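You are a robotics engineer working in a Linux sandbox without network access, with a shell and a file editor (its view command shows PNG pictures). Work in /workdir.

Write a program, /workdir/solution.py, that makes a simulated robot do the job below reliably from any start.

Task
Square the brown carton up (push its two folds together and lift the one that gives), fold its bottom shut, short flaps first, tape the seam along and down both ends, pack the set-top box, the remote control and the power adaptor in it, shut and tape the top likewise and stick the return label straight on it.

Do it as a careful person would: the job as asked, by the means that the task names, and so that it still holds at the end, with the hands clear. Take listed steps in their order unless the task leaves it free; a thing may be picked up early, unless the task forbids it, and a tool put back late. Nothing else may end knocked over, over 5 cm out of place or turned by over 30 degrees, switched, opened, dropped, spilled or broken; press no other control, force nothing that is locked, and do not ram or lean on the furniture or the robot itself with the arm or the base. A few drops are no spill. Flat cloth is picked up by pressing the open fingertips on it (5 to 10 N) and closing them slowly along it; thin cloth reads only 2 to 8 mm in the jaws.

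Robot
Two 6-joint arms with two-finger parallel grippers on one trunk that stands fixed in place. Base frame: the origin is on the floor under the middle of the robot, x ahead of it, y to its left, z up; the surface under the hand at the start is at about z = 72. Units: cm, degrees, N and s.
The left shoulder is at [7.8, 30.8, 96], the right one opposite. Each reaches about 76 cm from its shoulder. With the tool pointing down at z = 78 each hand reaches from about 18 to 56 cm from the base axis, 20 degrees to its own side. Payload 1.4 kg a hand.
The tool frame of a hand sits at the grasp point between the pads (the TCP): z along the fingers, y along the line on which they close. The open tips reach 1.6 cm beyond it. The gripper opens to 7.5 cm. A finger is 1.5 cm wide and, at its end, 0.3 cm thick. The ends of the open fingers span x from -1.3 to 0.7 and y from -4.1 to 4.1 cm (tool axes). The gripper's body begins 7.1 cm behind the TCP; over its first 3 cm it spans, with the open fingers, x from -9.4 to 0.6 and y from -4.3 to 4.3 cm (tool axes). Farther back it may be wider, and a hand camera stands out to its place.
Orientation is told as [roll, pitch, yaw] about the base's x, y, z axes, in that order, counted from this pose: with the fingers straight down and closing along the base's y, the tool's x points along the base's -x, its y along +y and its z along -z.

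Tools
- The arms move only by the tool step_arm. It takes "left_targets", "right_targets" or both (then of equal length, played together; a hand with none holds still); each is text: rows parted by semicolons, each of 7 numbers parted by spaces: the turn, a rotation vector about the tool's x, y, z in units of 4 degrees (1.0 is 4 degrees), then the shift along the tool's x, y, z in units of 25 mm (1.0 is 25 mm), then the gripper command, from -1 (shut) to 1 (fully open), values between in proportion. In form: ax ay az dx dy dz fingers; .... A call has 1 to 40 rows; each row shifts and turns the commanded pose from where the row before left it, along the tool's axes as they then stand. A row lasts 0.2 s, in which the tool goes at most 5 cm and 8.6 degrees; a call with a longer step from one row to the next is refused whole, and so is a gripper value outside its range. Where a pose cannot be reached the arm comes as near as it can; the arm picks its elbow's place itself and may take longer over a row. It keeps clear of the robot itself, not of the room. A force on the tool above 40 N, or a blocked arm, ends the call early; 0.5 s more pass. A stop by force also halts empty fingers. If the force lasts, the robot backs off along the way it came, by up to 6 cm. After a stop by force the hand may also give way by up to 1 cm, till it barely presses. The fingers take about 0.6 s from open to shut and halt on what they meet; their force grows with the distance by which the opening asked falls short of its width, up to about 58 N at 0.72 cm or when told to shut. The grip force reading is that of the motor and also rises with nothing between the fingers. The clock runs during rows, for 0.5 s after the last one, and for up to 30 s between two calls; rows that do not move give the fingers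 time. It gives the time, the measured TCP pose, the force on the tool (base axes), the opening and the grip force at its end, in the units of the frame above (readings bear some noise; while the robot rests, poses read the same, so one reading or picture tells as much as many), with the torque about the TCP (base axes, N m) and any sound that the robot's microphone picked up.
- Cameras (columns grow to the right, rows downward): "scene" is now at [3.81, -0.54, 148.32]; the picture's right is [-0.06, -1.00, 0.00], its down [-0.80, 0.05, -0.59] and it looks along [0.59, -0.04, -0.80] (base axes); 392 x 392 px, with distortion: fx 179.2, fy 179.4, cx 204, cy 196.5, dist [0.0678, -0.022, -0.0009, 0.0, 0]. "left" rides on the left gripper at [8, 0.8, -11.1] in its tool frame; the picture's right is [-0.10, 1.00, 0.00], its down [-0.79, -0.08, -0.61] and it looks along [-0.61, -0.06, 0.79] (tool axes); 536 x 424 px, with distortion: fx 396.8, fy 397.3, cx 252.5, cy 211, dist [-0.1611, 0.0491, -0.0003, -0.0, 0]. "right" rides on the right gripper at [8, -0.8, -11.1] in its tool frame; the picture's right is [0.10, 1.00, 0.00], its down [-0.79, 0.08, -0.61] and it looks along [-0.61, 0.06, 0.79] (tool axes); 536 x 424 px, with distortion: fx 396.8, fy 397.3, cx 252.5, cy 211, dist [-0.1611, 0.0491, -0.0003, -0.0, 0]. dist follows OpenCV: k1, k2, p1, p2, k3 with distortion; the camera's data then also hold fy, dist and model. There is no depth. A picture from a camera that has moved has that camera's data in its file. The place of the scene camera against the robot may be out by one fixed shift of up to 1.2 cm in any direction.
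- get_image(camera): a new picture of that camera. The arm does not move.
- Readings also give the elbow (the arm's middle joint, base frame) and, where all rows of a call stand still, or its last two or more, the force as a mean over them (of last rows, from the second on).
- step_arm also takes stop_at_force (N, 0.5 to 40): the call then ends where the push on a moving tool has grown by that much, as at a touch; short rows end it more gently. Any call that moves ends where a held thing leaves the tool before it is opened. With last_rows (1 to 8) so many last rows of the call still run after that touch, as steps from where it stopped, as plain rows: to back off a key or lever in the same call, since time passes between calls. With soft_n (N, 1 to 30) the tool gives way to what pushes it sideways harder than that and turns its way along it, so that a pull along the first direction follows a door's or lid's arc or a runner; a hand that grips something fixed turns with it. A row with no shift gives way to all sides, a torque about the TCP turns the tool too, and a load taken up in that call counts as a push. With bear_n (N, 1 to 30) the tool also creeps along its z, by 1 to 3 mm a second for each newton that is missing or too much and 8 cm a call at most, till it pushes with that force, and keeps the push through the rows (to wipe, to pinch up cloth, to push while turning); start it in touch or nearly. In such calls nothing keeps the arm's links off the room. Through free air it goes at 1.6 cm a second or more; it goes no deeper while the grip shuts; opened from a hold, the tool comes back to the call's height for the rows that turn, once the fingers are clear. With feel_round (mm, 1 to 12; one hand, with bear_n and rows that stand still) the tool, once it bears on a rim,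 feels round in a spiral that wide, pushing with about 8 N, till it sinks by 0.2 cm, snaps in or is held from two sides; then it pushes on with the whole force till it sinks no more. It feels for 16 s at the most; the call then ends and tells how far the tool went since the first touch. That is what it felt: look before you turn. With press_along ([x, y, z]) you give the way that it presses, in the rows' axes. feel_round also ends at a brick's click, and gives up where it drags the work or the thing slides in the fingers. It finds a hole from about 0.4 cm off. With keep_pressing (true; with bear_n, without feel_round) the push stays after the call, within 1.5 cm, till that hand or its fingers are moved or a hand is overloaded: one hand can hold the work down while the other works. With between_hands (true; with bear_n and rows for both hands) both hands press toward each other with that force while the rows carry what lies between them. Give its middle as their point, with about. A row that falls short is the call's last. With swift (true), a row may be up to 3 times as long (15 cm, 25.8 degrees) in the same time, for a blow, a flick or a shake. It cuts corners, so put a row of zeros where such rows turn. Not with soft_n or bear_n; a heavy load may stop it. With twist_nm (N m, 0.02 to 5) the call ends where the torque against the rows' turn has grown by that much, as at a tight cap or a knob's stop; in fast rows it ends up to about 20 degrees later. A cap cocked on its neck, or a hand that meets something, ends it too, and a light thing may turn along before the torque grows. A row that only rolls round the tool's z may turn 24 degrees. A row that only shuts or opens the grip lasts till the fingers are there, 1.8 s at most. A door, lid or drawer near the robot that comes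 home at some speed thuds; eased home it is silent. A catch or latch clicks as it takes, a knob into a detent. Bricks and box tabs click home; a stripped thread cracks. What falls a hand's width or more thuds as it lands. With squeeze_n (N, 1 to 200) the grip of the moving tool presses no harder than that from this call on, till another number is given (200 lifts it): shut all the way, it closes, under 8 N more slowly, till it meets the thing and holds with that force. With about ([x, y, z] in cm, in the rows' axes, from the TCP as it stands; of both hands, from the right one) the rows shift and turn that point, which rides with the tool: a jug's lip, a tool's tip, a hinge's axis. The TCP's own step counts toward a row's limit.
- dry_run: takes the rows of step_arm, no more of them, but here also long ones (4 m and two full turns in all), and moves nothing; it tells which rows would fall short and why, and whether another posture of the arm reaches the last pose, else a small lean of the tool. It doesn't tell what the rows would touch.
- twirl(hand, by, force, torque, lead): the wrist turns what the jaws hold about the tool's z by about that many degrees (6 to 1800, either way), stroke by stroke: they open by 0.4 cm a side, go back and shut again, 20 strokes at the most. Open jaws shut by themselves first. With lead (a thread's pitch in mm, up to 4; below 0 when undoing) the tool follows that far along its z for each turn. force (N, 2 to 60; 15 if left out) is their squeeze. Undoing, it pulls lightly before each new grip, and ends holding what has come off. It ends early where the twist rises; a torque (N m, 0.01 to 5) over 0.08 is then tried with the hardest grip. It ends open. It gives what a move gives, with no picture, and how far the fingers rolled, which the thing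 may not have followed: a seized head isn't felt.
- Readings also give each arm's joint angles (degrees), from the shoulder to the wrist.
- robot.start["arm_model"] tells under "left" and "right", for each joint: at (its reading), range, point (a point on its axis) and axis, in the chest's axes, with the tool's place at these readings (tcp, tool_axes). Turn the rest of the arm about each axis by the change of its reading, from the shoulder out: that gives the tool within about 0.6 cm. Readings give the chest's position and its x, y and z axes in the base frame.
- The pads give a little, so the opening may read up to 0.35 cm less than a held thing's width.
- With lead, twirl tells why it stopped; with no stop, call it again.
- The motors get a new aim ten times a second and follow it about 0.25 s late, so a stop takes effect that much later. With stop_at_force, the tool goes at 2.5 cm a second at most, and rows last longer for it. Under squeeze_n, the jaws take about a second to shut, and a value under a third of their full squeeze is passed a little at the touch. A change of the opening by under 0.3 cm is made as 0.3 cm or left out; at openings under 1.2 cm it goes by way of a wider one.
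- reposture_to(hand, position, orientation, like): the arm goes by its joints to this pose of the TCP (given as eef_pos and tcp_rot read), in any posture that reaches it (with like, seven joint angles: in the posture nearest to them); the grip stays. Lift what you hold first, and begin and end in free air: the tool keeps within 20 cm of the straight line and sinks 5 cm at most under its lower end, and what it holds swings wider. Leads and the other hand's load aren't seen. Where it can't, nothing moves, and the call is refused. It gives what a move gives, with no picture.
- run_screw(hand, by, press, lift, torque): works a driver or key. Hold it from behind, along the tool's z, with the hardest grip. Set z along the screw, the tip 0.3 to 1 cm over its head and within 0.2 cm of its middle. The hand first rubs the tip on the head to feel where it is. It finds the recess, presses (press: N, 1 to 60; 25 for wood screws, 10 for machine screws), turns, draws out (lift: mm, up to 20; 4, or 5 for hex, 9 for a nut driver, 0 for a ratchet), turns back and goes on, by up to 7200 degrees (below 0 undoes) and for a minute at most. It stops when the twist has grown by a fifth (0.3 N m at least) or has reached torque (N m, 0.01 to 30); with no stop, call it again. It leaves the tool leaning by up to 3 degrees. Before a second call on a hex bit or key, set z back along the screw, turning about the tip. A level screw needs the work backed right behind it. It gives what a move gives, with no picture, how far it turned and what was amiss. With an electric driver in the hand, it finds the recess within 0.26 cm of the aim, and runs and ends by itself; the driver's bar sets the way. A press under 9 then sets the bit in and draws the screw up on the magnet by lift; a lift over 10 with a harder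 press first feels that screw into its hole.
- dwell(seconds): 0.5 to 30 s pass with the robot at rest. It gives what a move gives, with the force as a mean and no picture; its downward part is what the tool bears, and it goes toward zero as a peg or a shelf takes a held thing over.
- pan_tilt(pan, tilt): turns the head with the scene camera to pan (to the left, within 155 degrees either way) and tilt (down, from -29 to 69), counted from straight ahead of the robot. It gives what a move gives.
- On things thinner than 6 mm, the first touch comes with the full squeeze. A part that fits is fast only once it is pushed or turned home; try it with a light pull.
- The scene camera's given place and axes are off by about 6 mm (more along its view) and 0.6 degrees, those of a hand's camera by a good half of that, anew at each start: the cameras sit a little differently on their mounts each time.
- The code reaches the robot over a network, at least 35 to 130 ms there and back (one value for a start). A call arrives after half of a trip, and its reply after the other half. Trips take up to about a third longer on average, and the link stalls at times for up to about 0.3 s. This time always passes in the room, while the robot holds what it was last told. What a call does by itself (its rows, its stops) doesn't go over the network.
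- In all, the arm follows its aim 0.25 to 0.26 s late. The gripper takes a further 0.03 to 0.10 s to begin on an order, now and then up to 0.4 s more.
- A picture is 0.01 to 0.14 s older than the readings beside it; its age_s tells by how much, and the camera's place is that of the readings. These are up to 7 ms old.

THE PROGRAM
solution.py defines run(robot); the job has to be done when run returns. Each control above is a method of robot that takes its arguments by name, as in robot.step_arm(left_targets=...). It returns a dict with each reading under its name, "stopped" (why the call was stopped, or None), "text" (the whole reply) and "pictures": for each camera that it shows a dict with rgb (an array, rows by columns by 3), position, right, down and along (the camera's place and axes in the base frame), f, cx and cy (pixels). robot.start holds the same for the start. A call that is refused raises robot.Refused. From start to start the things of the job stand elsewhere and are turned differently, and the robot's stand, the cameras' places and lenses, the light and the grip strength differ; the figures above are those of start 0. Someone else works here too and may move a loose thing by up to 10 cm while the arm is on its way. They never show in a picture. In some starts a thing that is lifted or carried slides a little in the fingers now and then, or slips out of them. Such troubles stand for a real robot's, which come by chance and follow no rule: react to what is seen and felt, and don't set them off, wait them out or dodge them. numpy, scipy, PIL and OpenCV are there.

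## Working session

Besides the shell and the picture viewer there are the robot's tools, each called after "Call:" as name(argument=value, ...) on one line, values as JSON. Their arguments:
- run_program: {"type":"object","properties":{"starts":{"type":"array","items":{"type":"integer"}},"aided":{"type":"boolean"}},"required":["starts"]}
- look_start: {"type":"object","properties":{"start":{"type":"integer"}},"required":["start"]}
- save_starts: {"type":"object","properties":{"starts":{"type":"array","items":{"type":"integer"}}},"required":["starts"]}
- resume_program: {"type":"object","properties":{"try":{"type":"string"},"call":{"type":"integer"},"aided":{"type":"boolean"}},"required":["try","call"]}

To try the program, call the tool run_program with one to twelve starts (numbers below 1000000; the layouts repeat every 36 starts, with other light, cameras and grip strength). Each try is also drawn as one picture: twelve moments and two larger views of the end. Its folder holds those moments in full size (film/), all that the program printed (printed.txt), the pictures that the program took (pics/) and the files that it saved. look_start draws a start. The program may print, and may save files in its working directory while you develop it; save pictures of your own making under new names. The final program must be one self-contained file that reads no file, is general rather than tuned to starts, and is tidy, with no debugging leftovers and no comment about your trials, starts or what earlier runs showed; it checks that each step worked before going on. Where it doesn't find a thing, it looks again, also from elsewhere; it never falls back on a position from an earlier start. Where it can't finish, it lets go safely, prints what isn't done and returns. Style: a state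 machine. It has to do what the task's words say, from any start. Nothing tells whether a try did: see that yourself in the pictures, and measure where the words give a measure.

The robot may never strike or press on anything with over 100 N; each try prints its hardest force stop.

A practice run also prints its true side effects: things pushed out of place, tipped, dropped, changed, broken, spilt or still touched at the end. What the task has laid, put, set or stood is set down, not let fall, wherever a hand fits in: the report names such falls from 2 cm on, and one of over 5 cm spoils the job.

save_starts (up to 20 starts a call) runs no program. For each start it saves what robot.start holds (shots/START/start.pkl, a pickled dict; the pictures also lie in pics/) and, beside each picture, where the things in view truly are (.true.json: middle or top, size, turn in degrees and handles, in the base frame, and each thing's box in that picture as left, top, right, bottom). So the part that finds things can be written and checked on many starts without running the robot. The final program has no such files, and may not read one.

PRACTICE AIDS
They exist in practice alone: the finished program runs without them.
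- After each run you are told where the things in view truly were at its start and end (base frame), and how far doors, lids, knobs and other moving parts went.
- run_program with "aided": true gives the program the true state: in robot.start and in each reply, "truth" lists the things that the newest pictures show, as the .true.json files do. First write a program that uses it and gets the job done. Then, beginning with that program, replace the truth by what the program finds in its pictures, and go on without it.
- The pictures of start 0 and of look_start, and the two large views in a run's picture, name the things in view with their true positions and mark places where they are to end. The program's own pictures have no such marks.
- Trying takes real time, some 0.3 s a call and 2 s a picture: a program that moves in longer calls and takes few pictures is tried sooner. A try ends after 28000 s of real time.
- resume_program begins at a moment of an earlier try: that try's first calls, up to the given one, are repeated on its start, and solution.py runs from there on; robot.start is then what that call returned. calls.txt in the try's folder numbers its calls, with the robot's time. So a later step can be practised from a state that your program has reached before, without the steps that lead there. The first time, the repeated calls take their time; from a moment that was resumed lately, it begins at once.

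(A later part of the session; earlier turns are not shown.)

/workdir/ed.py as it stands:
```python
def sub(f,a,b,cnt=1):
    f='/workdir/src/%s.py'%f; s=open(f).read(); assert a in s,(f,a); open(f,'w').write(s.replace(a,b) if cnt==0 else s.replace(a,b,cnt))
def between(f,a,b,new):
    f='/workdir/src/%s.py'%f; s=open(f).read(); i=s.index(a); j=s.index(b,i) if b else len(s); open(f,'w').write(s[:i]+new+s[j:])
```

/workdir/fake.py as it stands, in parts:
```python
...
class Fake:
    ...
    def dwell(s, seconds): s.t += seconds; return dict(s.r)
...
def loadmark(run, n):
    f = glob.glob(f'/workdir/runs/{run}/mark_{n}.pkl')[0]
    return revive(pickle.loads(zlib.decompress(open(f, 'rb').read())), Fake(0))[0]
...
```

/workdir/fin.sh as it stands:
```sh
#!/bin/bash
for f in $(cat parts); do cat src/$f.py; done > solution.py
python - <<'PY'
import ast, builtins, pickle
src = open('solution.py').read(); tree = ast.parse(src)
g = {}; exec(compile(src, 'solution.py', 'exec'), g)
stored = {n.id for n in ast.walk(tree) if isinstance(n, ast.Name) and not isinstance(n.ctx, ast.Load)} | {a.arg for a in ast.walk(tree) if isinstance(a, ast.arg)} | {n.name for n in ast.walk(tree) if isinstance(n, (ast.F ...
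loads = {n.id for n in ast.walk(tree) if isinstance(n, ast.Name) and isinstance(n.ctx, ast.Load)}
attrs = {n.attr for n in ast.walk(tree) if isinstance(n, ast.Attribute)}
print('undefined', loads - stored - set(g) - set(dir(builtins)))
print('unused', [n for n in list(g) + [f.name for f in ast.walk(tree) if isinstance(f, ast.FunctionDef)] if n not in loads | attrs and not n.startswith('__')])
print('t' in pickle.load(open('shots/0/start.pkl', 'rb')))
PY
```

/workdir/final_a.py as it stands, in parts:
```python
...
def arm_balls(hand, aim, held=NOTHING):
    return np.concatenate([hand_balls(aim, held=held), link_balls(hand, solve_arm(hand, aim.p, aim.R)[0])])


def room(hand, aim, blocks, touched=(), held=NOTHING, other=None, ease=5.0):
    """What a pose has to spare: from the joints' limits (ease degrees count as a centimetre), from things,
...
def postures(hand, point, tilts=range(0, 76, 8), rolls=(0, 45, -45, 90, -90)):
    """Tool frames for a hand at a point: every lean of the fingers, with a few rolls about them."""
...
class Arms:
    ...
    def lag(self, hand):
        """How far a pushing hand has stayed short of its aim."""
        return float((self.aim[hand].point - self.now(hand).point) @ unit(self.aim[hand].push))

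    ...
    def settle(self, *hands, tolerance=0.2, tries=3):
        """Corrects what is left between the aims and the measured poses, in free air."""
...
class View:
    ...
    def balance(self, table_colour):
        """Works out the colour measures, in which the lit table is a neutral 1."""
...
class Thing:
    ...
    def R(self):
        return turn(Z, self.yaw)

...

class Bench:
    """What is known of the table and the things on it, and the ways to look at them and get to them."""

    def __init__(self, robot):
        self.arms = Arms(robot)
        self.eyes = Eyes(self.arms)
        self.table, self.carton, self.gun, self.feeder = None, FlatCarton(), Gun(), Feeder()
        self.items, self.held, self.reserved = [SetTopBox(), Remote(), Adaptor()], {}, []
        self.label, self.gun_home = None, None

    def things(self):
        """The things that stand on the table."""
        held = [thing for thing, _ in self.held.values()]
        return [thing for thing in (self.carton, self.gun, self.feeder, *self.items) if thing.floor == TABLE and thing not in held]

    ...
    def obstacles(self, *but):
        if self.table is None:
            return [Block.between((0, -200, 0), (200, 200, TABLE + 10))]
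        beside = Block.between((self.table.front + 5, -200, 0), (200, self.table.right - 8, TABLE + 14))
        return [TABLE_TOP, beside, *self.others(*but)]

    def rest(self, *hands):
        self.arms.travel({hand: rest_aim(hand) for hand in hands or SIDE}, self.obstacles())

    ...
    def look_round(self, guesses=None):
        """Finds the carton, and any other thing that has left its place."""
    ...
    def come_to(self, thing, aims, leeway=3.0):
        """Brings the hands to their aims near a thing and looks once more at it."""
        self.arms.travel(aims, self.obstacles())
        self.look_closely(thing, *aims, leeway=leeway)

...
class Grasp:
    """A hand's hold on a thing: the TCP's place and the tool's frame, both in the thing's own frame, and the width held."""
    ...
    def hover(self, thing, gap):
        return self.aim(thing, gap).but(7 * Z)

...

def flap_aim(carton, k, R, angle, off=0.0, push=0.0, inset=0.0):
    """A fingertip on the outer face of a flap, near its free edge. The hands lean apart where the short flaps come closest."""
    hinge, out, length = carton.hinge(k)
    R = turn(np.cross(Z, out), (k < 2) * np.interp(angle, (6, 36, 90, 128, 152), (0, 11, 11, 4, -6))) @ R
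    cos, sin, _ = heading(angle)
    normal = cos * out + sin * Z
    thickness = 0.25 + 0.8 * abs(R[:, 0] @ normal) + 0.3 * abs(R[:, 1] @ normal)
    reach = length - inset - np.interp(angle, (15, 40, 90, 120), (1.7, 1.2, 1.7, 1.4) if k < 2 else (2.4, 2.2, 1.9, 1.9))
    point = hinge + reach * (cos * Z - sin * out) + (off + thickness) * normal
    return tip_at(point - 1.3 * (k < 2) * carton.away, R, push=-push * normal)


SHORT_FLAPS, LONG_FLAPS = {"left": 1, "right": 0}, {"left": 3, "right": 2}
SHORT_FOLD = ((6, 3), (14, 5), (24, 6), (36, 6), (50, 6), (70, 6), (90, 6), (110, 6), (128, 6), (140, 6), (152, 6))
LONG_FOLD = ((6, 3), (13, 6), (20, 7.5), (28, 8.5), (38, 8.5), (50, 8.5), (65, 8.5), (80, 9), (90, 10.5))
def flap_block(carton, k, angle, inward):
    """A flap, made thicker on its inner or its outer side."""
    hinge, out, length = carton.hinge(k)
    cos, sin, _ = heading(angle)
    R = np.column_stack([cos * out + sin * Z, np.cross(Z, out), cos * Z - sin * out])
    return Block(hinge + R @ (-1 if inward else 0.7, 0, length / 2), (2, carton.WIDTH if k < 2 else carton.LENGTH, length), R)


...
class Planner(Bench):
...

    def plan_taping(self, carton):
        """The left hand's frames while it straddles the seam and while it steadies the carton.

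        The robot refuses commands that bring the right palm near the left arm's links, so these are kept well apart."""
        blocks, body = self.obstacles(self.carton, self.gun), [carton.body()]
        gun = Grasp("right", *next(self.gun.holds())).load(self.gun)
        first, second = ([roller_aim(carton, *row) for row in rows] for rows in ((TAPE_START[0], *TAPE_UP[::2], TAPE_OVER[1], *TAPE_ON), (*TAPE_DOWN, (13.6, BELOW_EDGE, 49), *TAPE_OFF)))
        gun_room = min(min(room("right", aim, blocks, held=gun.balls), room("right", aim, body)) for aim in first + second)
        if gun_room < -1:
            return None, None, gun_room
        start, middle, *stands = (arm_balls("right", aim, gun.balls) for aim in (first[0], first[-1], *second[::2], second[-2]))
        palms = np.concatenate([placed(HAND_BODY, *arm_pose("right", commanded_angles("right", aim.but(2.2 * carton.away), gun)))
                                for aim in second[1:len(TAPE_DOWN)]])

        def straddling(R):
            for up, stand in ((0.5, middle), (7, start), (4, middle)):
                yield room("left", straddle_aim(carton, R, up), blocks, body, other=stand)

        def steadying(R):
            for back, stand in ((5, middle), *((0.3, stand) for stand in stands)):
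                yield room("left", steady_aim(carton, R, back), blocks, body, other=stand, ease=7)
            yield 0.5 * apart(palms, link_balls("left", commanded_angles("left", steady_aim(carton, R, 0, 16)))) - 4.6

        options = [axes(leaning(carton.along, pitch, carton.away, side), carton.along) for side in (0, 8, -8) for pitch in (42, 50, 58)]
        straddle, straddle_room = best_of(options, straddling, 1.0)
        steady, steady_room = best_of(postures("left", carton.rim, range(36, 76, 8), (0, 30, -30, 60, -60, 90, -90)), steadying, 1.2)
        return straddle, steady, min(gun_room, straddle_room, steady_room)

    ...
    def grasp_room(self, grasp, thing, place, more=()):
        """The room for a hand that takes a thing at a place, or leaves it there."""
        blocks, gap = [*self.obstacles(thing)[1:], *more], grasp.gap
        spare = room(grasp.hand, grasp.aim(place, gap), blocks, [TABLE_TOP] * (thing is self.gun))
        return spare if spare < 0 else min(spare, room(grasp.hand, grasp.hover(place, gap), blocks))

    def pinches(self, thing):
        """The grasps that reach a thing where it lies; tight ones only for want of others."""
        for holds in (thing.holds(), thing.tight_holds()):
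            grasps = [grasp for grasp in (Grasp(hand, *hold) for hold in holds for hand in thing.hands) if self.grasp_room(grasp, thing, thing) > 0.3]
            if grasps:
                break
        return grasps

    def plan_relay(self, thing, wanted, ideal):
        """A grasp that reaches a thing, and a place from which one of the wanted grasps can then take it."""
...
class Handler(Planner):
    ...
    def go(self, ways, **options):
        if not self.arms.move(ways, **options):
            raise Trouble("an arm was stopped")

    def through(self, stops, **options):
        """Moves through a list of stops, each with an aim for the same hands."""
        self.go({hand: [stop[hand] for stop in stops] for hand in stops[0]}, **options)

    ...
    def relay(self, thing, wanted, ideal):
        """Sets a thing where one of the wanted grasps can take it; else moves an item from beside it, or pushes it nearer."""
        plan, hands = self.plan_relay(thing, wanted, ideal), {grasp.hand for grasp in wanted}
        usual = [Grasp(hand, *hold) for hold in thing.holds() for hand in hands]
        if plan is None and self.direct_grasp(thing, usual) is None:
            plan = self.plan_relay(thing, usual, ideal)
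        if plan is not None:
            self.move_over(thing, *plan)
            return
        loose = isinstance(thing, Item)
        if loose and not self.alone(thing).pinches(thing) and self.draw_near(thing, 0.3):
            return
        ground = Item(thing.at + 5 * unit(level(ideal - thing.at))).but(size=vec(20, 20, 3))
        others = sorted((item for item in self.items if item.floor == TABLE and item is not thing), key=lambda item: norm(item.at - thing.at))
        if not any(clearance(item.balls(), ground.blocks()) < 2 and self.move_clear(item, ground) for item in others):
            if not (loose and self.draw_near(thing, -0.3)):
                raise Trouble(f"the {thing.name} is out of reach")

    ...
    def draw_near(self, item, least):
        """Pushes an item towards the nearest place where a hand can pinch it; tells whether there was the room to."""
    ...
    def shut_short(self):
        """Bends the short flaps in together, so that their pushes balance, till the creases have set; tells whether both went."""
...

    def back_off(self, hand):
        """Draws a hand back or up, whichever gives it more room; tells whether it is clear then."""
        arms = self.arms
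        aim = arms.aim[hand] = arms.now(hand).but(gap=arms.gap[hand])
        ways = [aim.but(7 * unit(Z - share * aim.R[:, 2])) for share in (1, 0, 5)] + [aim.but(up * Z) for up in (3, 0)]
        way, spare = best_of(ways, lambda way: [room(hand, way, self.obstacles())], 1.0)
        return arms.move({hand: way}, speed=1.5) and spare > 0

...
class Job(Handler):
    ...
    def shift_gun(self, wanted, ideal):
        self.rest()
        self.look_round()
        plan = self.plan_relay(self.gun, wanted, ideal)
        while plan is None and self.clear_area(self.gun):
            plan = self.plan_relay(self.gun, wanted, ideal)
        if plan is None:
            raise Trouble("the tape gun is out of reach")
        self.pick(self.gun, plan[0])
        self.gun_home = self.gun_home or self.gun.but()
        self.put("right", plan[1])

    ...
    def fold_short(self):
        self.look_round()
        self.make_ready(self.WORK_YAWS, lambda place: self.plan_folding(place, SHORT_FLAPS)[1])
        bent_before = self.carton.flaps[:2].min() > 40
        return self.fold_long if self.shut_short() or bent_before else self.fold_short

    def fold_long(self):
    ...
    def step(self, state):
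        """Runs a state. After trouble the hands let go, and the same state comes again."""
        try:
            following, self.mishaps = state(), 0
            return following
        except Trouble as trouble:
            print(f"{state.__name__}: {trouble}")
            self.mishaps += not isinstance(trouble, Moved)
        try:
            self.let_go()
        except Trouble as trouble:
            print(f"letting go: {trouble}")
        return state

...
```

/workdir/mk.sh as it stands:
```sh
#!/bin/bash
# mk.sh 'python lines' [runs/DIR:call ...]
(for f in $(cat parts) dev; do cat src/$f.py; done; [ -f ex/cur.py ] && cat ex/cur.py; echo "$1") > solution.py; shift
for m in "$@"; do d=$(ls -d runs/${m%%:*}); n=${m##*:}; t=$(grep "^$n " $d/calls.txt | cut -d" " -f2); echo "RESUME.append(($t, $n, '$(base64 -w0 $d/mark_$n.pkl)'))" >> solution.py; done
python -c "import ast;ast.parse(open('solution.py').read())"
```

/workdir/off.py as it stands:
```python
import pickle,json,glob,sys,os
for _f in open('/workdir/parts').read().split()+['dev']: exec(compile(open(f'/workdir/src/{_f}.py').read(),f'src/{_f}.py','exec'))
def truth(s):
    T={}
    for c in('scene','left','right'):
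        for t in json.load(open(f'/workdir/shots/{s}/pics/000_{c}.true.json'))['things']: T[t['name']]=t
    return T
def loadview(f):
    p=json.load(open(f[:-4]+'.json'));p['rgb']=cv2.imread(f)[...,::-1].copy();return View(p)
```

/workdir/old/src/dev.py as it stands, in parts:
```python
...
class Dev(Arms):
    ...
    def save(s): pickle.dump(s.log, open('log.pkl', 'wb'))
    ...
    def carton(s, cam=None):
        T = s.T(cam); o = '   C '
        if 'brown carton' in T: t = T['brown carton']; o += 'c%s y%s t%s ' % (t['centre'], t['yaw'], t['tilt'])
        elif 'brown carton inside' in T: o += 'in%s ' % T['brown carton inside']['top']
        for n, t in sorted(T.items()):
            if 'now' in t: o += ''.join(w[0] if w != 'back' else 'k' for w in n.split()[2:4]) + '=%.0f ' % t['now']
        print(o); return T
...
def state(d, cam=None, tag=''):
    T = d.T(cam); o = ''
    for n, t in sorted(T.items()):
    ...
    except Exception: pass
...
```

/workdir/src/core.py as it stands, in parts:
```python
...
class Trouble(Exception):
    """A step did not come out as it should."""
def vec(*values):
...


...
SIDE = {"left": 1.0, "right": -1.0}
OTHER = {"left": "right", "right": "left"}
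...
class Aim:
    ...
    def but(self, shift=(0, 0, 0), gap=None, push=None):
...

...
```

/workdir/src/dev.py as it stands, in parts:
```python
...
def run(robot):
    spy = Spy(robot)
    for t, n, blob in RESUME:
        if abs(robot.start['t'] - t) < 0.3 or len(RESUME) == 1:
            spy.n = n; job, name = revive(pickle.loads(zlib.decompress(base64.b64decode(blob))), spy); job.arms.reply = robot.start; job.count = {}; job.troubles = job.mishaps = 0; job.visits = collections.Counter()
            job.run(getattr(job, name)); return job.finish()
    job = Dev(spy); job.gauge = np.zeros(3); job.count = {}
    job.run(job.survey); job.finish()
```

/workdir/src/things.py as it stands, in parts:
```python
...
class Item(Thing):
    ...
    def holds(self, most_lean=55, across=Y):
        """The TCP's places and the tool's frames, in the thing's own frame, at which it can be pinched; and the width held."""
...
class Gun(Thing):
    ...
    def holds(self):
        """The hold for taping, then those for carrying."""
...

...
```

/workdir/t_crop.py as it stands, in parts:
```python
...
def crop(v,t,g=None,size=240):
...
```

View /workdir/runs/174_start388/film.png

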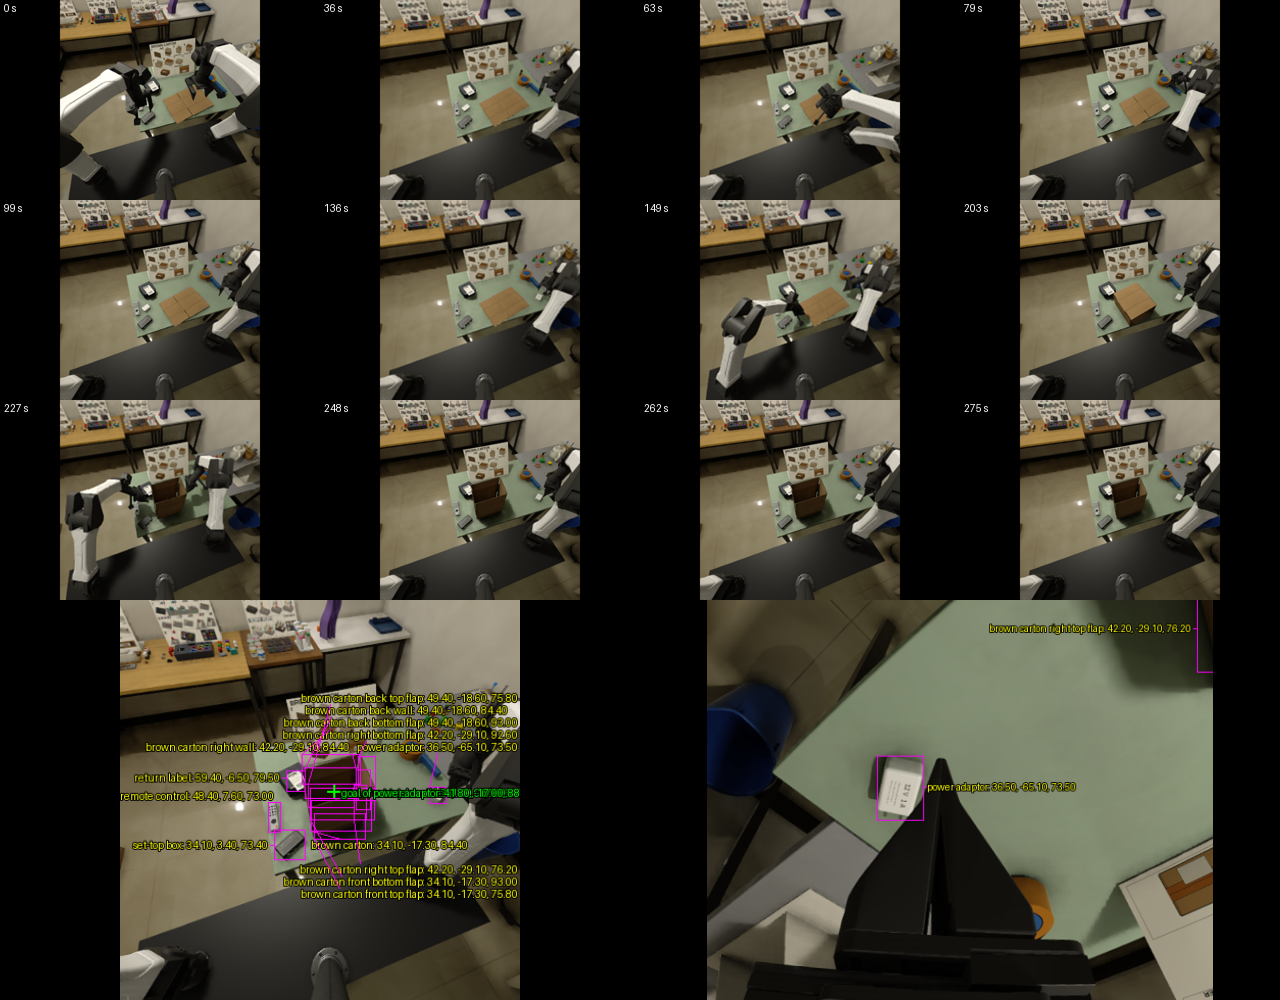

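```bash
cd /workdir && grep -n "^def " fake.py; grep -v "arm can" runs/166_start28/printed.txt | cut -c1-120 | head -14; cat > t_x.py <<'EOF'
from fake import *
import glob, time
ms=sorted(int(p.split('_')[-1][:-4]) for p in glob.glob('runs/166_start28/mark_*.pkl'))
for n in ms:
    r=loadmark('166_start28',n)
    j,name=r if isinstance(r,tuple) else (r,None)
    if (name or j.name)=='fetch_gun': break
print(n,[(t.name,t.at[:2].round(0),round(t.yaw)) for t in j.things()], vars(j.table).keys(), j.table.front,j.table.right,j.table.back,j.table.left, j.parking)
j.items[2].at=vec(36.5,-65.1,0); j.items[2].yaw=-56; j.items[0].at=vec(34.1,3.4,0); j.items[0].yaw=-62; j.items[1].at=vec(48.4,7.6,0)
j.carton.at=vec(41.8,-18,0); j.carton.yaw=88
t=time.time(); print('pinches',len(j.pinches(j.gun)), [round(j.grasp_room(Grasp('right',*h),j.gun,j.gun),1) for h in j.gun.holds()])
p=j.plan_relay(j.gun,j.taping,j.parking); print(p and (p[1].at,p[1].yaw), time.time()-t)
EOF
python t_x.py 2>&1 | tail -5; python - <<'EOF'
from PIL import Image
d='/workdir/runs/174_start381/pics/'
fs=['326_scene','334_right','337_right','347_scene','356_right','383_right','414_right','494_right']
S=Image.new('RGB',(1600,700))
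for i,f in enumerate(fs):
    im=Image.open(d+f+'.png').convert('RGB')
    if 'scene' in f: im=im.crop((120,110,392,348))
    S.paste(im.resize((400,350)),(400*(i%4),350*(i//4)))
S.save('/workdir/v/b.png')
EOF
sed -n 303,324p runs/174_start381/calls.txt | tr '\n' ';'; grep -n "class Gun" -A48 src/things.py | grep -v '^\d*-$' | cut -c1-190
```

```text
24:def drawn(v, faces, scale=1.0, pts=None, flip=False):
28:def sheetpng(ims, cols, out='/workdir/v/a.png'):
32:def world(s, C=None):
40:def loadmark(run, n):
43:def runview(job, f, rest=True):
49:def closeviews(job, fs, gap=0.0):
gauge -1.6 -1.2
40 stow_gun; 63 make_room: flat e[0.0 0.0 -1.8] w2
88 make_room: flat e[0.0 -0.0 -1.7] w2
90 square: T0 @37,-22,98 e[0.4 0.2 -0.1 -1.2] w93/95 f-0,-0,0,0
115 tumble: T0 @43,-17,85 e[0.6 -0.0 -4.6 -3.9] w86/95 f-,-0,0,0
128 tumble: T1 @43,-17,91 e[0.3 0.1 0.0 2.0] w86/84 f-,-0,0,0
#146 right the arm is stretched; short by 1.1 cm and ; 130 fetch_gun; lag-2.5..0.1>152 160 fold_short: T1 @43,-17,90 e[1
lag-0.8..0.0>90 lag-0.8..-0.1>90 187 fold_long: T1 @43,-17,148 e[-0.6 -0.2 0.0 5.0] w87/90 f102,92,53,53
b0.7 b-2.2 tape: the tape has not stuck to the end wall
STOP 279 F 0.7 -2.6 1.3 / -3.9 3.9 1.1 row 1 (right hand): the arm was blocked
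234 tape: T1 @44,-17,143 e[0.1 0.3 0.0 -1.0] w87/90 f102,92,53,53
b0.1 b0.7 tape: the tape has not stuck to the end wall
283 tape: T1 @44,-17,142 e[0.7 0.1 0.0 -1.3] w87/90 f101,92,53,53
tape: the carton has been moved
130 [('carton', array([ 43., -17.]), 91), ('tape gun', array([ 54., -72.]), 0), ('label feeder', array([58., -8.]), 20), ('set-top box', array([33.,  2.]), -64), ('remote control', array([47.,  6.]), -1), ('power adaptor', array([ 31., -66.]), -63)] dict_keys(['front', 'right', 'back', 'left', 'leaflet']) 22.799999999999997 -78.2 91.2 9.799999999999997 [ 44.8 -78.2   0. ]
pinches 2 [-5.8, -9.9, -6.4, -3.8, 0.5, 1.4]
(array([ 48.3, -70. ,   0. ]), -105) 0.8680160045623779
303 497.6 s get_image;304 497.6 s get_image;305 499.1 s step_arm;306 499.2 s get_image;307 499.4 s get_image;308 500.7 s step_arm;309 502.0 s step_arm;310 503.6 s step_arm;311 505.4 s step_arm;312 512.2 s step_arm;313 513.6 s step_arm;314 514.6 s step_arm;315 515.4 s step_arm;316 519.6 s step_arm;317 519.7 s get_image;318 521.3 s step_arm;319 521.4 s get_image;320 526.8 s step_arm;321 526.9 s get_image;322 530.3 s step_arm;323 530.4 s get_image;324 534.7 s step_arm;251:class Gun(Thing):
252-    """The tape gun on its side; its x runs from the handle to the roller."""
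253-
254-    name, height, spread = "tape gun", 75.5, (2.0, 2.0, 5.0)
255-    yaws = property(lambda self: self.yaw + np.arange(-90, 90, 4.0) if self.known else range(-180, 180, 4))
256-    BALLS = np.array([*[(a, -1.7, 0, 1.8) for a in range(-14, -1, 2)], (9, -2.5, 0, 3.2), (13.5, -4.5, 0, 2.7),
257-                      *[(*(vec(4.1, 1.1, z) + 4.2 * heading(a)), 1.1) for a in range(0, 360, 30) for z in (-1.8, 1.8)],
258-                      *[(x, y, -2.3, 0.6) for x in range(0, 15, 2) for y in (-1.8 - 0.3 * x, 0.5 - 0.3 * x, 2.5 - 0.3 * x)]])
259-    MIDDLE, ROLLER, HANDLE = 74.9, vec(14.9, -5.1, 0), vec(-4.5, -1.7, -0.3)
260-    TAPING = axes(leaning(-X, 15), X)
261-    hands, width, weight, middle = ("right",), 2.2, 5.0, vec(1.5, 0.1, 2.9)
262-
263-    def holds(self):
264-        """The hold for taping, then those for carrying."""
265-        for R in (self.TAPING, *(axes(leaning(-X, lean), -X) for lean in (20, 30, 38, 44, 50))):
266-            yield self.HANDLE + (self.MIDDLE - TABLE) * Z, R, self.width
267-
268-    def tight_holds(self):
269-        """Holds that stand upright or lean over the roll."""
270-        for lean, flip in ((0, 1), (0, -1), (-14, 1), (-14, -1), (-25, 1), (15, -1), (28, 1)):
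271-            yield self.HANDLE + (self.MIDDLE - TABLE) * Z, axes(leaning(-X, lean), flip * X), self.width
272-
273-    def balls(self, step=None):
274-        return placed(self.BALLS, level(self.at, self.MIDDLE), self.R)
275-
276-    def outline(self):
277-        hub = [np.array(sheet(-3.4, 3.4, 1.4, 77.4, 77.4)) @ turn(Z, a).T + (4.1, 1.1, 0) for a in range(0, 180, 45)]
278-        return np.r_[Block((-7.8, -1.85, self.MIDDLE), (12.8, 2.1, 2.6)).faces(), hub]
279-
280-    def bulk(self):
281-        return [Block((-8.3, -1.7, self.MIDDLE), (14, 2.6, 3)), Block((4.1, 1.1, self.MIDDLE), (10.4, 10.4, 5.8)),
282-                Block((11.5, -3.2, self.MIDDLE), (8, 6.5, 5.8))]
283-
284-    def surroundings(self):
285-        return [Block((-4, -1.7, TABLE), (28, 20, 8)).placed(self.at, self.R)]
286-
287-    def look(self, view):
288-        return Look(view, ramp(-view.warmth, 0.15, 0.3), -view.warm)
289-
290-
291-class Label(Thing):
292-    """Its x runs from the end that is pinched, and may be raised, to the other one."""
293-
294-    name, spread, raised, pressed = "label", (2.0, 2.0, 8.0), 0.0, False
295-    yaws = property(lambda self: self.yaw + np.arange(-30, 31, 5.0))
296-    PINCH = -3.3 * X
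297-
298-    def outline(self):
299-        return np.array([sheet(-5 + 0.2 * self.raised, -1.7, 3, self.height + self.raised, self.height),grep: warning: stray \ before d
```

View /workdir/v/b.png

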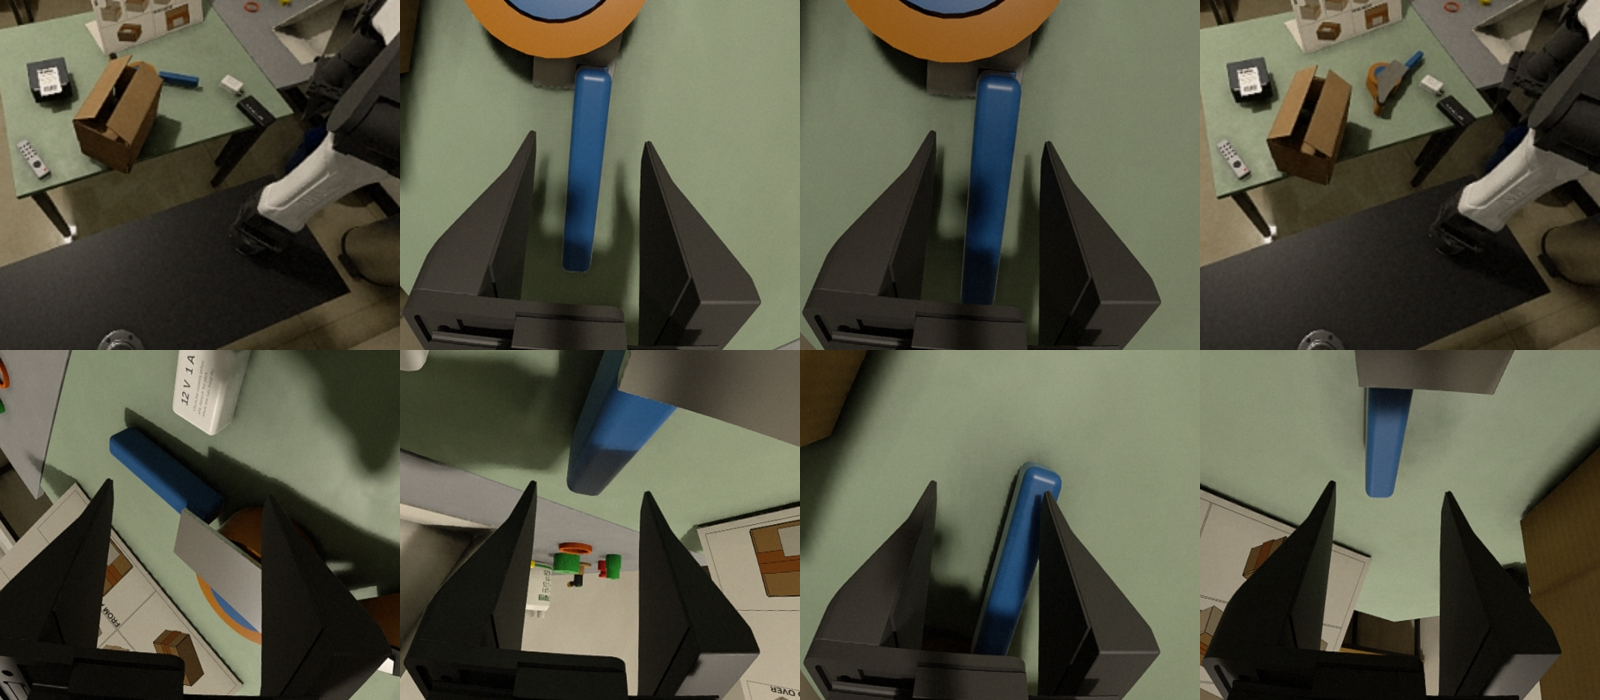

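```bash
cd /workdir && cat > /tmp/e.py <<'EOF'
from ed import *
sub('ways','''def flap_aim(carton, k, R, angle, off=0.0, push=0.0, inset=0.0):
    """A fingertip on the outer face of a flap, near its free edge. The hands lean apart where the short flaps come closest."""''',
'''def flap_aim(carton, k, R, angle, off=0.0, push=0.0, inset=0.0, side=1):
    """A fingertip near a flap's free edge, on its outer face or (side -1) its inner one.

    The hands lean apart where the short flaps come closest."""''')
sub('ways','''    normal = cos * out + sin * Z
''','''    normal = side * (cos * out + sin * Z)
''')
sub('plans','''    def plan_taping(self, carton):''','''    def plan_spreading(self, carton):
        """The frames of hands that reach into the open carton, each leant to its own side."""
        flaps = [flap_block(carton, k, 5 * (k < 2), False) for k in range(4)]

        def trials(hand, R):
            k = LONG_FLAPS[hand]
            yield flap_aim(carton, k, R, -14, side=-1), [*flaps[:2], flap_block(carton, k, -14, False), flaps[5 - k]]
            for up in (0, 6):
                yield flap_aim(carton, k, R, *INSIDE, side=-1).but(up * Z), flaps

        options = {hand: [R for R in postures(hand, carton.rim, range(14, 50, 7), (0, 30, -30, 60, -60, 90, -90))
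                          if abs(R[:, 2] @ carton.away) < 0.3 and -SIDE[hand] * R[:, 2] @ carton.along > 0.2] for hand in SIDE}
        return self.frames(options, trials, self.obstacles(self.carton), 0.8)

    def plan_taping(self, carton):''')
sub('ways','''SHORT_FOLD = (''','''INSIDE = (10, 1.2)
SHORT_FOLD = (''')
sub('moves','''    def back_off(self, hand):''','''    def spread_long(self, angle):
        """Bends the long flaps out from within, together, so that their pushes balance."""
        arms, carton = self.arms, self.carton
        frames, spare = self.plan_spreading(carton)
        if spare < -1:
            raise Trouble("the long flaps are out of reach")

        def stop(angle, off=0.0, push=0.0, up=0.0):
            return {hand: flap_aim(carton, k, frames[hand], angle, off, push, side=-1).but(up * Z) for hand, k in LONG_FLAPS.items()}

        self.come_to(carton, stop(*INSIDE, up=6), leeway=3.8)
        self.go(stop(*INSIDE), speed=1.5)
        arms.settle(*SIDE)
        self.through([stop(0, push=1), stop(-angle / 2, push=3)], speed=0.7)
        for push in (4, 5.5, 7, 8.5, 10):
            self.go(stop(-angle, push=push), speed=0.7, hold=2)
            if arms.lag("left") + arms.lag("right") < 0.4:
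                break
        arms.dwell(15)
        self.through([stop(0), stop(*INSIDE), stop(*INSIDE, up=6)], speed=1)
        self.rest()

    def back_off(self, hand):''')
sub('job','''        return self.fold_long if self.shut_short() or bent_before else self.fold_short
''','''        if self.shut_short() or bent_before:
            return self.fold_long
        print("the short flaps do not go down")
        return self.fold_short if self.carton.flaps[:2].min() > 40 else self.spread

    def spread(self):
        """Short flaps that stop early are barred by a long one that leans in; each try bends the long ones farther out."""
        self.look_round()
        self.spread_long(min(10 + 3 * self.visits["spread"], 22))
        return self.fold_short
''')
# easing
sub('bench','''class Bench:''','''class OutOfReach(Trouble):
    """No grasp on a thing has the room that is asked for."""


class Bench:''')
sub('bench','''self.label, self.gun_home = None, None''','''self.label, self.gun_home, self.ease = None, None, 0.0''')
sub('job','''raise Trouble("the tape gun is out of reach")''','''raise OutOfReach("the tape gun is out of reach")''')
sub('moves','''            if not (loose and self.draw_near(thing, -0.3)):
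                raise Trouble(''','''            if not (loose and self.draw_near(thing, -0.3)):
                raise OutOfReach(''')
sub('plans','''        return spare if spare < 0 else min(spare, room(grasp.hand, grasp.hover(place, gap), blocks))''',
'''        return self.ease + (spare if spare < -self.ease else min(spare, room(grasp.hand, grasp.hover(place, gap), blocks)))''')
sub('job','''        """Runs a state. After trouble the hands let go, and the same state comes again."""
        try:
            following, self.mishaps = state(), 0''','''        """Runs a state. After trouble the hands let go, and the same state comes again, content with less room if that was lacking."""
        try:
            following, self.mishaps, self.ease = state(), 0, 0.0''')
sub('job','''            self.mishaps += not isinstance(trouble, Moved)
''','''            self.mishaps += not isinstance(trouble, Moved)
            self.ease = min(self.ease + 0.4 * isinstance(trouble, OutOfReach), 1.6)
''')
sub('dev',"job.troubles = job.mishaps = 0;","job.troubles = job.mishaps = job.ease = 0;")
EOF
python - < /tmp/e.py && ./mk.sh "MOST_TROUBLES=3; STOP_AT=['tape']; TRACE=('spread',); SHOW=('spread',)" 170_start34:680 && cat > t_x.py <<'EOF'
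from fake import *
import time
def lm(run,n):
    r=loadmark(run,n); j=r[0] if isinstance(r,tuple) else r; j.ease=0; return j
j=lm('170_start34',680)
for at,yaw in (((44,-15),87),((50,-15),85),((42,-14),81),((46,-20),100)):
    j.carton.at=vec(*at,0); j.carton.yaw=yaw
    t=time.time(); f,sp=j.plan_spreading(j.carton); print(at,yaw,round(sp,2),{h:R[:,2].round(2) for h,R in f.items()},round(time.time()-t,1))
j=lm('166_start28',130)
j.items[2].at=vec(35,-66.3,0); j.items[2].yaw=-56; j.carton.at=vec(40.5,-19,0); j.carton.yaw=88
g=j.gun.but()
for dx,dy,dyaw in ((0,0,0),(1.5,-1,0),(2,-2,3),(0,0,15),(3,0,-10)):
    j.gun.at=g.at+vec(dx,dy,0); j.gun.yaw=g.yaw+dyaw; out=[]
    for j.ease in (0,0.4,0.8,1.6):
        p=j.plan_relay(j.gun,j.taping,j.parking); out.append((len(j.pinches(j.gun)),bool(p)))
        if p: break
    j.ease=0; print(dx,dy,dyaw,[round(j.grasp_room(Grasp('right',*h),j.gun,j.gun),1) for h in j.gun.holds()],out)
EOF
timeout 100 python t_x.py 2>&1 | tail -12
```

```text
(44, -15) 87 -0.53 {'left': array([ 0.26, -0.51, -0.82]), 'right': array([ 0.14,  0.45, -0.88])} 0.2
(50, -15) 85 -4.4 {'left': array([ 0.11, -0.75, -0.66]), 'right': array([-0.15,  0.65, -0.74])} 0.2
(42, -14) 81 -0.47 {'left': array([ 0.13, -0.56, -0.82]), 'right': array([ 0.08,  0.75, -0.66])} 0.2
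(46, -20) 100 0.04 {'left': array([ 0.3 , -0.6 , -0.74]), 'right': array([-0.11,  0.75, -0.66])} 0.2
0 0 0 [-5.8, -9.9, -6.4, -3.8, 0.0, 0.0] [(0, False), (2, True)]
1.5 -1 0 [-7.0, -12.0, -8.5, -5.8, -4.0, 0.4] [(1, True)]
2 -2 3 [-9.1, -13.8, -10.5, -8.0, -6.2, -4.6] [(0, False), (0, False), (0, False), (0, False)]
0 0 15 [-9.3, -12.4, -10.1, -8.4, -7.2, -6.1] [(0, False), (0, False), (0, False), (0, False)]
3 0 -10 [-8.5, -11.0, -6.8, -3.6, 0.1, 0.1] [(0, False), (2, True)]
```

```bash
cd /workdir && python - <<'EOF'
from ed import *
sub('plans','''if abs(R[:, 2] @ carton.away) < 0.3 and -SIDE[hand] * R[:, 2] @ carton.along > 0.2] for hand in SIDE}''',
'''if -0.3 < R[:, 2] @ carton.away < 0.42 + 0.15 * SIDE[hand] and -SIDE[hand] * R[:, 2] @ carton.along > 0.1] for hand in SIDE}''')
EOF
./mk.sh "MOST_TROUBLES=3" ; grep -n "^def room" -A22 src/*.py | cut -d- -f3- | cut -c1-200; cat > t_x.py <<'EOF'
from fake import *
import time
def lm(run,n):
    r=loadmark(run,n); j=r[0] if isinstance(r,tuple) else r; j.ease=0; return j
j=lm('170_start34',680)
for at,yaw in (((44,-15),87),((48,-15),85),((51,-15),85),((42,-14),81),((46,-20),100)):
    c=j.carton; c.at=vec(*at,0); c.yaw=yaw
    t=time.time(); f,sp=j.plan_spreading(c); print(at,yaw,round(sp,2),{h:R[:,2].round(2) for h,R in f.items()},round(time.time()-t,1))
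    flaps = [flap_block(c, k, 5 * (k < 2), False) for k in range(4)]
    for h,k in LONG_FLAPS.items():
        A=[flap_aim(c,k,f[h],-14,side=-1),flap_aim(c,k,f[h],*INSIDE,side=-1),flap_aim(c,k,f[h],*INSIDE,side=-1).but(6*Z)]
        o=OTHER[h]; B=[flap_aim(c,5-k,f[o],-14,side=-1),flap_aim(c,5-k,f[o],*INSIDE,side=-1),flap_aim(c,5-k,f[o],*INSIDE,side=-1).but(6*Z)]
        print('  ',h,'free',[round(room(h,a,j.obstacles(c)),1) for a in A],'flaps',[round(room(h,a,[],fl),1) for a,fl in zip(A,([*flaps[:2],flap_block(c,k,-14,False),flaps[5-k]],flaps,flaps))],'other',[round(room(h,a,[],other=arm_balls(o,b)),1) for a,b in zip(A,B)])
EOF
timeout 100 python t_x.py 2>&1 | tail -16
```

```text
src/body.py:44:def room(hand, aim, blocks, touched=(), held=NOTHING, other=None, ease=5.0):
    """What a pose has to spare: from the joints' limits (ease degrees count as a centimetre), from things,
    from the other arm and, beyond the fingertips, from what they touch."""
    q, reach = solve_arm(hand, aim.p, aim.R)
    spare = min(reach / ease - 0.4, 2.5)
    if spare < -0.4:
        return spare - 3
    own, links = hand_balls(aim, held=held), link_balls(hand, q)
    whole = np.concatenate([own, links])
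    spare = min(spare, clearance(own, TRUNK), clearance(whole, [STAND, *blocks]) - 0.3)
    if spare > -1 and len(touched):
        balls = np.concatenate([hand_balls(aim, 2.0), links])
        scale = 8 / np.minimum(np.abs((balls[:, :3] - aim.tip) @ aim.R[:, 2]) + (balls[:, 3] > 0) * 8 + 0.1, 8)
        spare = min(spare, (gaps(balls, touched) * scale).min())
    if spare > -1 and other is not None:
        spare = min(spare, apart(whole, other) - 1.5)
    return float(spare)


def postures(hand, point, tilts=range(0, 76, 8), rolls=(0, 45, -45, 90, -90)):
    """Tool frames for a hand at a point: every lean of the fingers, with a few rolls about them."""
    back = unit(level(shoulder(hand) - point))
    upright = axes(-Z, back)
(44, -15) 87 -0.8 {'left': array([ 0.37, -0.44, -0.82]), 'right': array([ 0.11,  0.75, -0.66])} 0.2
   left free [2.4, 2.5, 2.5] flaps [2.4, 1.4, 2.5] other [-0.6, -0.8, -0.8]
   right free [2.5, 2.5, 2.5] flaps [-0.5, -0.4, 2.5] other [-0.6, -0.8, -0.8]
(48, -15) 85 -0.54 {'left': array([ 0.34, -0.57, -0.74]), 'right': array([ 0.14,  0.74, -0.66])} 0.2
   left free [1.7, 2.5, 2.5] flaps [1.7, 1.6, 2.5] other [-0.2, -0.5, -0.5]
   right free [2.5, 2.5, 2.5] flaps [-0.5, -0.4, 2.5] other [-0.2, -0.5, -0.5]
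(51, -15) 85 -0.38 {'left': array([ 0.41, -0.63, -0.66]), 'right': array([-0.01,  0.75, -0.66])} 0.3
   left free [2.1, 2.5, 2.5] flaps [2.1, 0.6, 2.5] other [0.1, -0.4, -0.4]
   right free [2.5, 2.5, 2.5] flaps [0.1, 0.1, 2.5] other [0.1, -0.4, -0.4]
(42, -14) 81 -0.84 {'left': array([ 0.36, -0.44, -0.82]), 'right': array([ 0.08,  0.75, -0.66])} 0.2
   left free [1.7, 2.5, 2.4] flaps [1.7, 2.5, 2.4] other [-0.8, -0.5, -0.5]
   right free [2.5, 2.5, 2.5] flaps [-0.8, -0.8, 2.5] other [-0.8, -0.5, -0.5]
(46, -20) 100 0.04 {'left': array([ 0.3 , -0.6 , -0.74]), 'right': array([-0.11,  0.75, -0.66])} 0.2
   left free [1.1, 2.5, 1.5] flaps [1.1, 1.3, 1.5] other [0.2, 0.7, 0.7]
   right free [2.5, 2.5, 1.1] flaps [0.0, 0.3, 1.1] other [0.2, 0.7, 0.7]
```

```bash
cd /workdir && for v in 0.55 0.64; do sed -i -E "s/R\[:, 2\] @ carton.along > [0-9.]+\]/R[:, 2] @ carton.along > $v]/; s/postures\(hand, carton.rim, range\((14, 50, 7|35, 60, 6)\)/postures(hand, carton.rim, range(35, 60, 6)/" src/plans.py; ./mk.sh "MOST_TROUBLES=3"; timeout 100 python t_x.py 2>&1 | tail -16; done
```

```text
(44, -15) 87 0.11 {'left': array([ 0.18, -0.63, -0.75]), 'right': array([-0.05,  0.8 , -0.6 ])} 0.2
   left free [2.5, 2.5, 2.5] flaps [1.5, 2.0, 2.5] other [1.3, 0.6, 0.6]
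   right free [2.5, 2.5, 2.5] flaps [0.2, 0.1, 2.5] other [1.3, 0.6, 0.6]
(48, -15) 85 0.11 {'left': array([ 0.24, -0.69, -0.68]), 'right': array([-0.02,  0.73, -0.68])} 0.2
   left free [2.3, 2.5, 2.5] flaps [1.9, 1.8, 2.5] other [0.6, 0.1, 0.1]
   right free [2.5, 2.5, 2.5] flaps [0.2, 0.3, 2.5] other [0.6, 0.1, 0.1]
(51, -15) 85 -0.05 {'left': array([ 0.4 , -0.61, -0.68]), 'right': array([-0.01,  0.86, -0.52])} 0.2
   left free [1.3, 2.5, 2.5] flaps [1.3, 0.9, 2.5] other [0.9, 0.6, 0.6]
   right free [2.5, 2.5, 2.5] flaps [-0.1, 0.3, 2.3] other [0.9, 0.6, 0.6]
(42, -14) 81 -0.12 {'left': array([ 0.17, -0.63, -0.75]), 'right': array([ 0.08,  0.79, -0.6 ])} 0.2
   left free [2.5, 2.5, 2.5] flaps [1.5, 1.7, 2.5] other [-0.1, 0.1, 0.1]
   right free [2.5, 2.5, 2.5] flaps [0.3, 0.3, 2.5] other [-0.1, 0.1, 0.1]
(46, -20) 100 -0.08 {'left': array([ 0.46, -0.57, -0.68]), 'right': array([-0.11,  0.79, -0.6 ])} 0.2
   left free [1.9, 2.5, 2.2] flaps [1.9, 1.6, 2.2] other [0.8, 0.5, 0.5]
   right free [2.5, 2.5, 0.6] flaps [-0.1, 0.3, 0.6] other [0.8, 0.5, 0.5]
(44, -15) 87 0.23 {'left': array([ 0.2 , -0.7 , -0.68]), 'right': array([-0.05,  0.73, -0.68])} 0.1
   left free [2.5, 2.5, 2.5] flaps [1.0, 1.0, 2.5] other [1.2, 0.7, 0.7]
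   right free [2.5, 2.5, 2.5] flaps [0.2, 0.3, 2.5] other [1.2, 0.7, 0.7]
(48, -15) 85 0.11 {'left': array([ 0.24, -0.69, -0.68]), 'right': array([-0.02,  0.73, -0.68])} 0.1
   left free [2.3, 2.5, 2.5] flaps [1.9, 1.8, 2.5] other [0.6, 0.1, 0.1]
   right free [2.5, 2.5, 2.5] flaps [0.2, 0.3, 2.5] other [0.6, 0.1, 0.1]
(51, -15) 85 0.36 {'left': array([ 0.29, -0.75, -0.6 ]), 'right': array([-0.01,  0.8 , -0.6 ])} 0.1
   left free [2.1, 2.5, 2.5] flaps [1.2, 0.7, 2.5] other [0.5, 0.6, 0.6]
   right free [2.5, 2.5, 2.5] flaps [0.4, 0.4, 2.5] other [0.5, 0.6, 0.6]
(42, -14) 81 0.28 {'left': array([ 0.19, -0.71, -0.68]), 'right': array([ 0.08,  0.79, -0.6 ])} 0.2
   left free [2.5, 2.5, 2.5] flaps [1.9, 1.8, 2.5] other [0.3, 0.6, 0.6]
   right free [2.5, 2.5, 2.5] flaps [0.3, 0.3, 2.5] other [0.3, 0.6, 0.6]
(46, -20) 100 -0.08 {'left': array([ 0.46, -0.57, -0.68]), 'right': array([-0.11,  0.79, -0.6 ])} 0.1
   left free [1.9, 2.5, 2.2] flaps [1.9, 1.6, 2.2] other [0.8, 0.5, 0.5]
   right free [2.5, 2.5, 0.6] flaps [-0.1, 0.3, 0.6] other [0.8, 0.5, 0.5]
```

```bash
cd /workdir && ./mk.sh "MOST_TROUBLES=2; STOP_AT=['tape',('spread',3)]; TRACE=('spread',); SHOW=('spread',)" 170_start34:680
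```

```text
(no output)
```

Call:
resume_program(try="170_start34", call=680, aided=true)

```text
start 34: the program ran to its end; ended at 1346 s after 117 calls; force stops 0; side effects: none; picture: runs/175_start34/film.png
truly, at the start (base frame, cm): brown carton middle [39.0, -3.7, 72.2], turned -90.0 degrees; set-top box middle [32.2, 12.3, 73.4], turned -8.0 degrees; brown carton inside top [34.8, -3.7, 79.8], turned -90.0 degrees; remote control middle [31.4, 26.9, 73.0], turned 1.0 degrees; power adaptor middle [44.0, 12.6, 73.5], turned -22.0 degrees; return label middle [53.8, 17.8, 79.5], turned -90.0 degrees; brown carton front bottom flap middle [30.4, -3.7, 72.2], turned to 0.0 degrees (shut 90.0, open 0.0); brown carton left bottom flap middle [30.8, -0.2, 72.8], turned to 0.0 degrees (shut 90.0, open 0.0); brown carton left wall middle [39.0, -0.2, 72.8], turned to 2.0 degrees (shut 90.0, open 0.0); brown carton back bottom flap middle [30.4, -18.7, 73.1], turned to 0.0 degrees (shut 90.0, open 0.0); brown carton back wall middle [39.0, -18.7, 73.1], turned to 178.0 degrees (shut 90.0, open 0.0); brown carton front top flap middle [47.6, -3.7, 72.2], turned to 0.0 degrees (shut 90.0, open 0.0); brown carton left top flap middle [47.2, -0.2, 72.8], turned to 0.0 degrees (shut 90.0, open 0.0); brown carton back top flap middle [47.6, -18.7, 73.1], turned to 0.0 degrees (shut 90.0, open 0.0); label feeder middle [57.1, 17.8, 75.7], turned -90.0 degrees; blue tape gun middle [43.4, -41.8, 74.9], turned 10.0 degrees
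truly, at the end (base frame, cm): brown carton middle [51.2, -12.2, 77.0], turned -46.0 degrees; remote control middle [48.0, -14.4, 73.7], turned 134.0 degrees; blue tape gun middle [37.4, -49.7, 74.9], turned 14.0 degrees; brown carton right top flap middle [50.8, -22.9, 81.2], turned to 93.1 degrees (shut 90.0, open 0.0); brown carton right wall middle [53.5, -25.7, 77.0], turned to 89.3 degrees (shut 90.0, open 0.0); brown carton left top flap middle [40.6, -12.2, 80.8], turned to 98.6 degrees (shut 90.0, open 0.0); brown carton right bottom flap middle [50.8, -22.9, 72.5], turned to 89.7 degrees (shut 90.0, open 0.0)
truly, parts that move: brown carton front bottom flap turns from 90 (shut) to 0 (open) degrees: 0 at the start, 0 to 90.7 on the way, 90 at the end; brown carton left bottom flap turns from 90 (shut) to 0 (open) degrees: 0 at the start, 0 to 159.9 on the way, 89.7 at the end; brown carton left wall turns from 90 (shut) to 0 (open) degrees: 2 at the start, 2 to 135 on the way, 89.3 at the end; brown carton back bottom flap turns from 90 (shut) to 0 (open) degrees: 0 at the start, 0 to 90.7 on the way, 90.1 at the end; brown carton back wall turns from 90 (shut) to 0 (open) degrees: 178 at the start, 45 to 178 on the way, 90.7 at the end; brown carton front top flap turns from 90 (shut) to 0 (open) degrees: 0 at the start, -10 to 90.8 on the way, 53.6 at the end; brown carton left top flap turns from 90 (shut) to 0 (open) degrees: 0 at the start, -1.2 to 162 on the way, 98.6 at the end; brown carton back top flap turns from 90 (shut) to 0 (open) degrees: 0 at the start, -9.2 to 88.6 on the way, 52.1 at the end
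1132 s: fold_short
lag0.0..2.5>24 the short flaps do not go down
680 fold_short: T3 @44,-15,88 e[0.2 0.0 0.2 2.2] w89/90 f-,1,-,7
1156 s: spread
706 l z86.8 d[0.3 0.1 0.1] P[0 -0 0] F[-3 2 2] r0 | r z86.7 d[-0.1 0.1 -0.0] P[-0 0 0] F[1 -1 3] r0
    c[44.0 -14.6 77.0] v[0.0 0.0 1.0] 89/90 f1,1,0,7
711 l z88.0 d[0.5 -0.0 0.8] P[3 -0 -0] F[-13 10 -0] r1 | r z87.1 d[0.0 0.0 -0.1] P[-3 0 -0] F[6 -2 0] r0
    c[44.0 -14.7 77.0] v[0.0 0.0 1.0] 89/90 f1,1,-8,-3
713 l z88.0 d[0.3 0.0 0.8] P[4 -0 -1] F[-9 4 0] r1 | r z87.1 d[0.0 0.1 -0.2] P[-4 0 -1] F[8 -2 -1] r0
    c[44.0 -14.7 77.0] v[0.0 0.0 1.0] 89/90 f1,1,-10,-9
716 l z92.8 d[-0.1 -0.1 0.1] P[0 -0 0] F[-2 2 -3] r0 | r z92.7 d[-0.2 0.1 -0.0] P[-0 0 0] F[0 0 -3] r1
    c[44.0 -14.7 77.0] v[0.0 0.0 1.0] 89/90 f1,1,-1,-2
698 spread: T3 @44,-15,86 e[0.3 0.1 0.2 0.6] w89/90 f-,1,-,-2
1199 s: fold_short
lag-2.2..-0.1>152 718 fold_short: T3 @44,-15,88 e[0.1 0.1 0.2 2.7] w89/90 f-,93,-,-1
1252 s: fold_long
lag-1.4..-0.0>90 lag-0.7..-0.1>90 744 fold_long: T3 @44,-17,135 e[-0.8 0.6 0.2 1.7] w89/90 f99,93,54,52
1342 s: tape
Not done: shut and tape its top
```

```bash
cd /workdir && ./fin.sh && cp solution.py final_b.py && grep -c "RESUME\|pickle\|truth" solution.py; ls runs | grep -c "start100[0-9]$"
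```

```text
undefined set()
unused []
True
0
0
```

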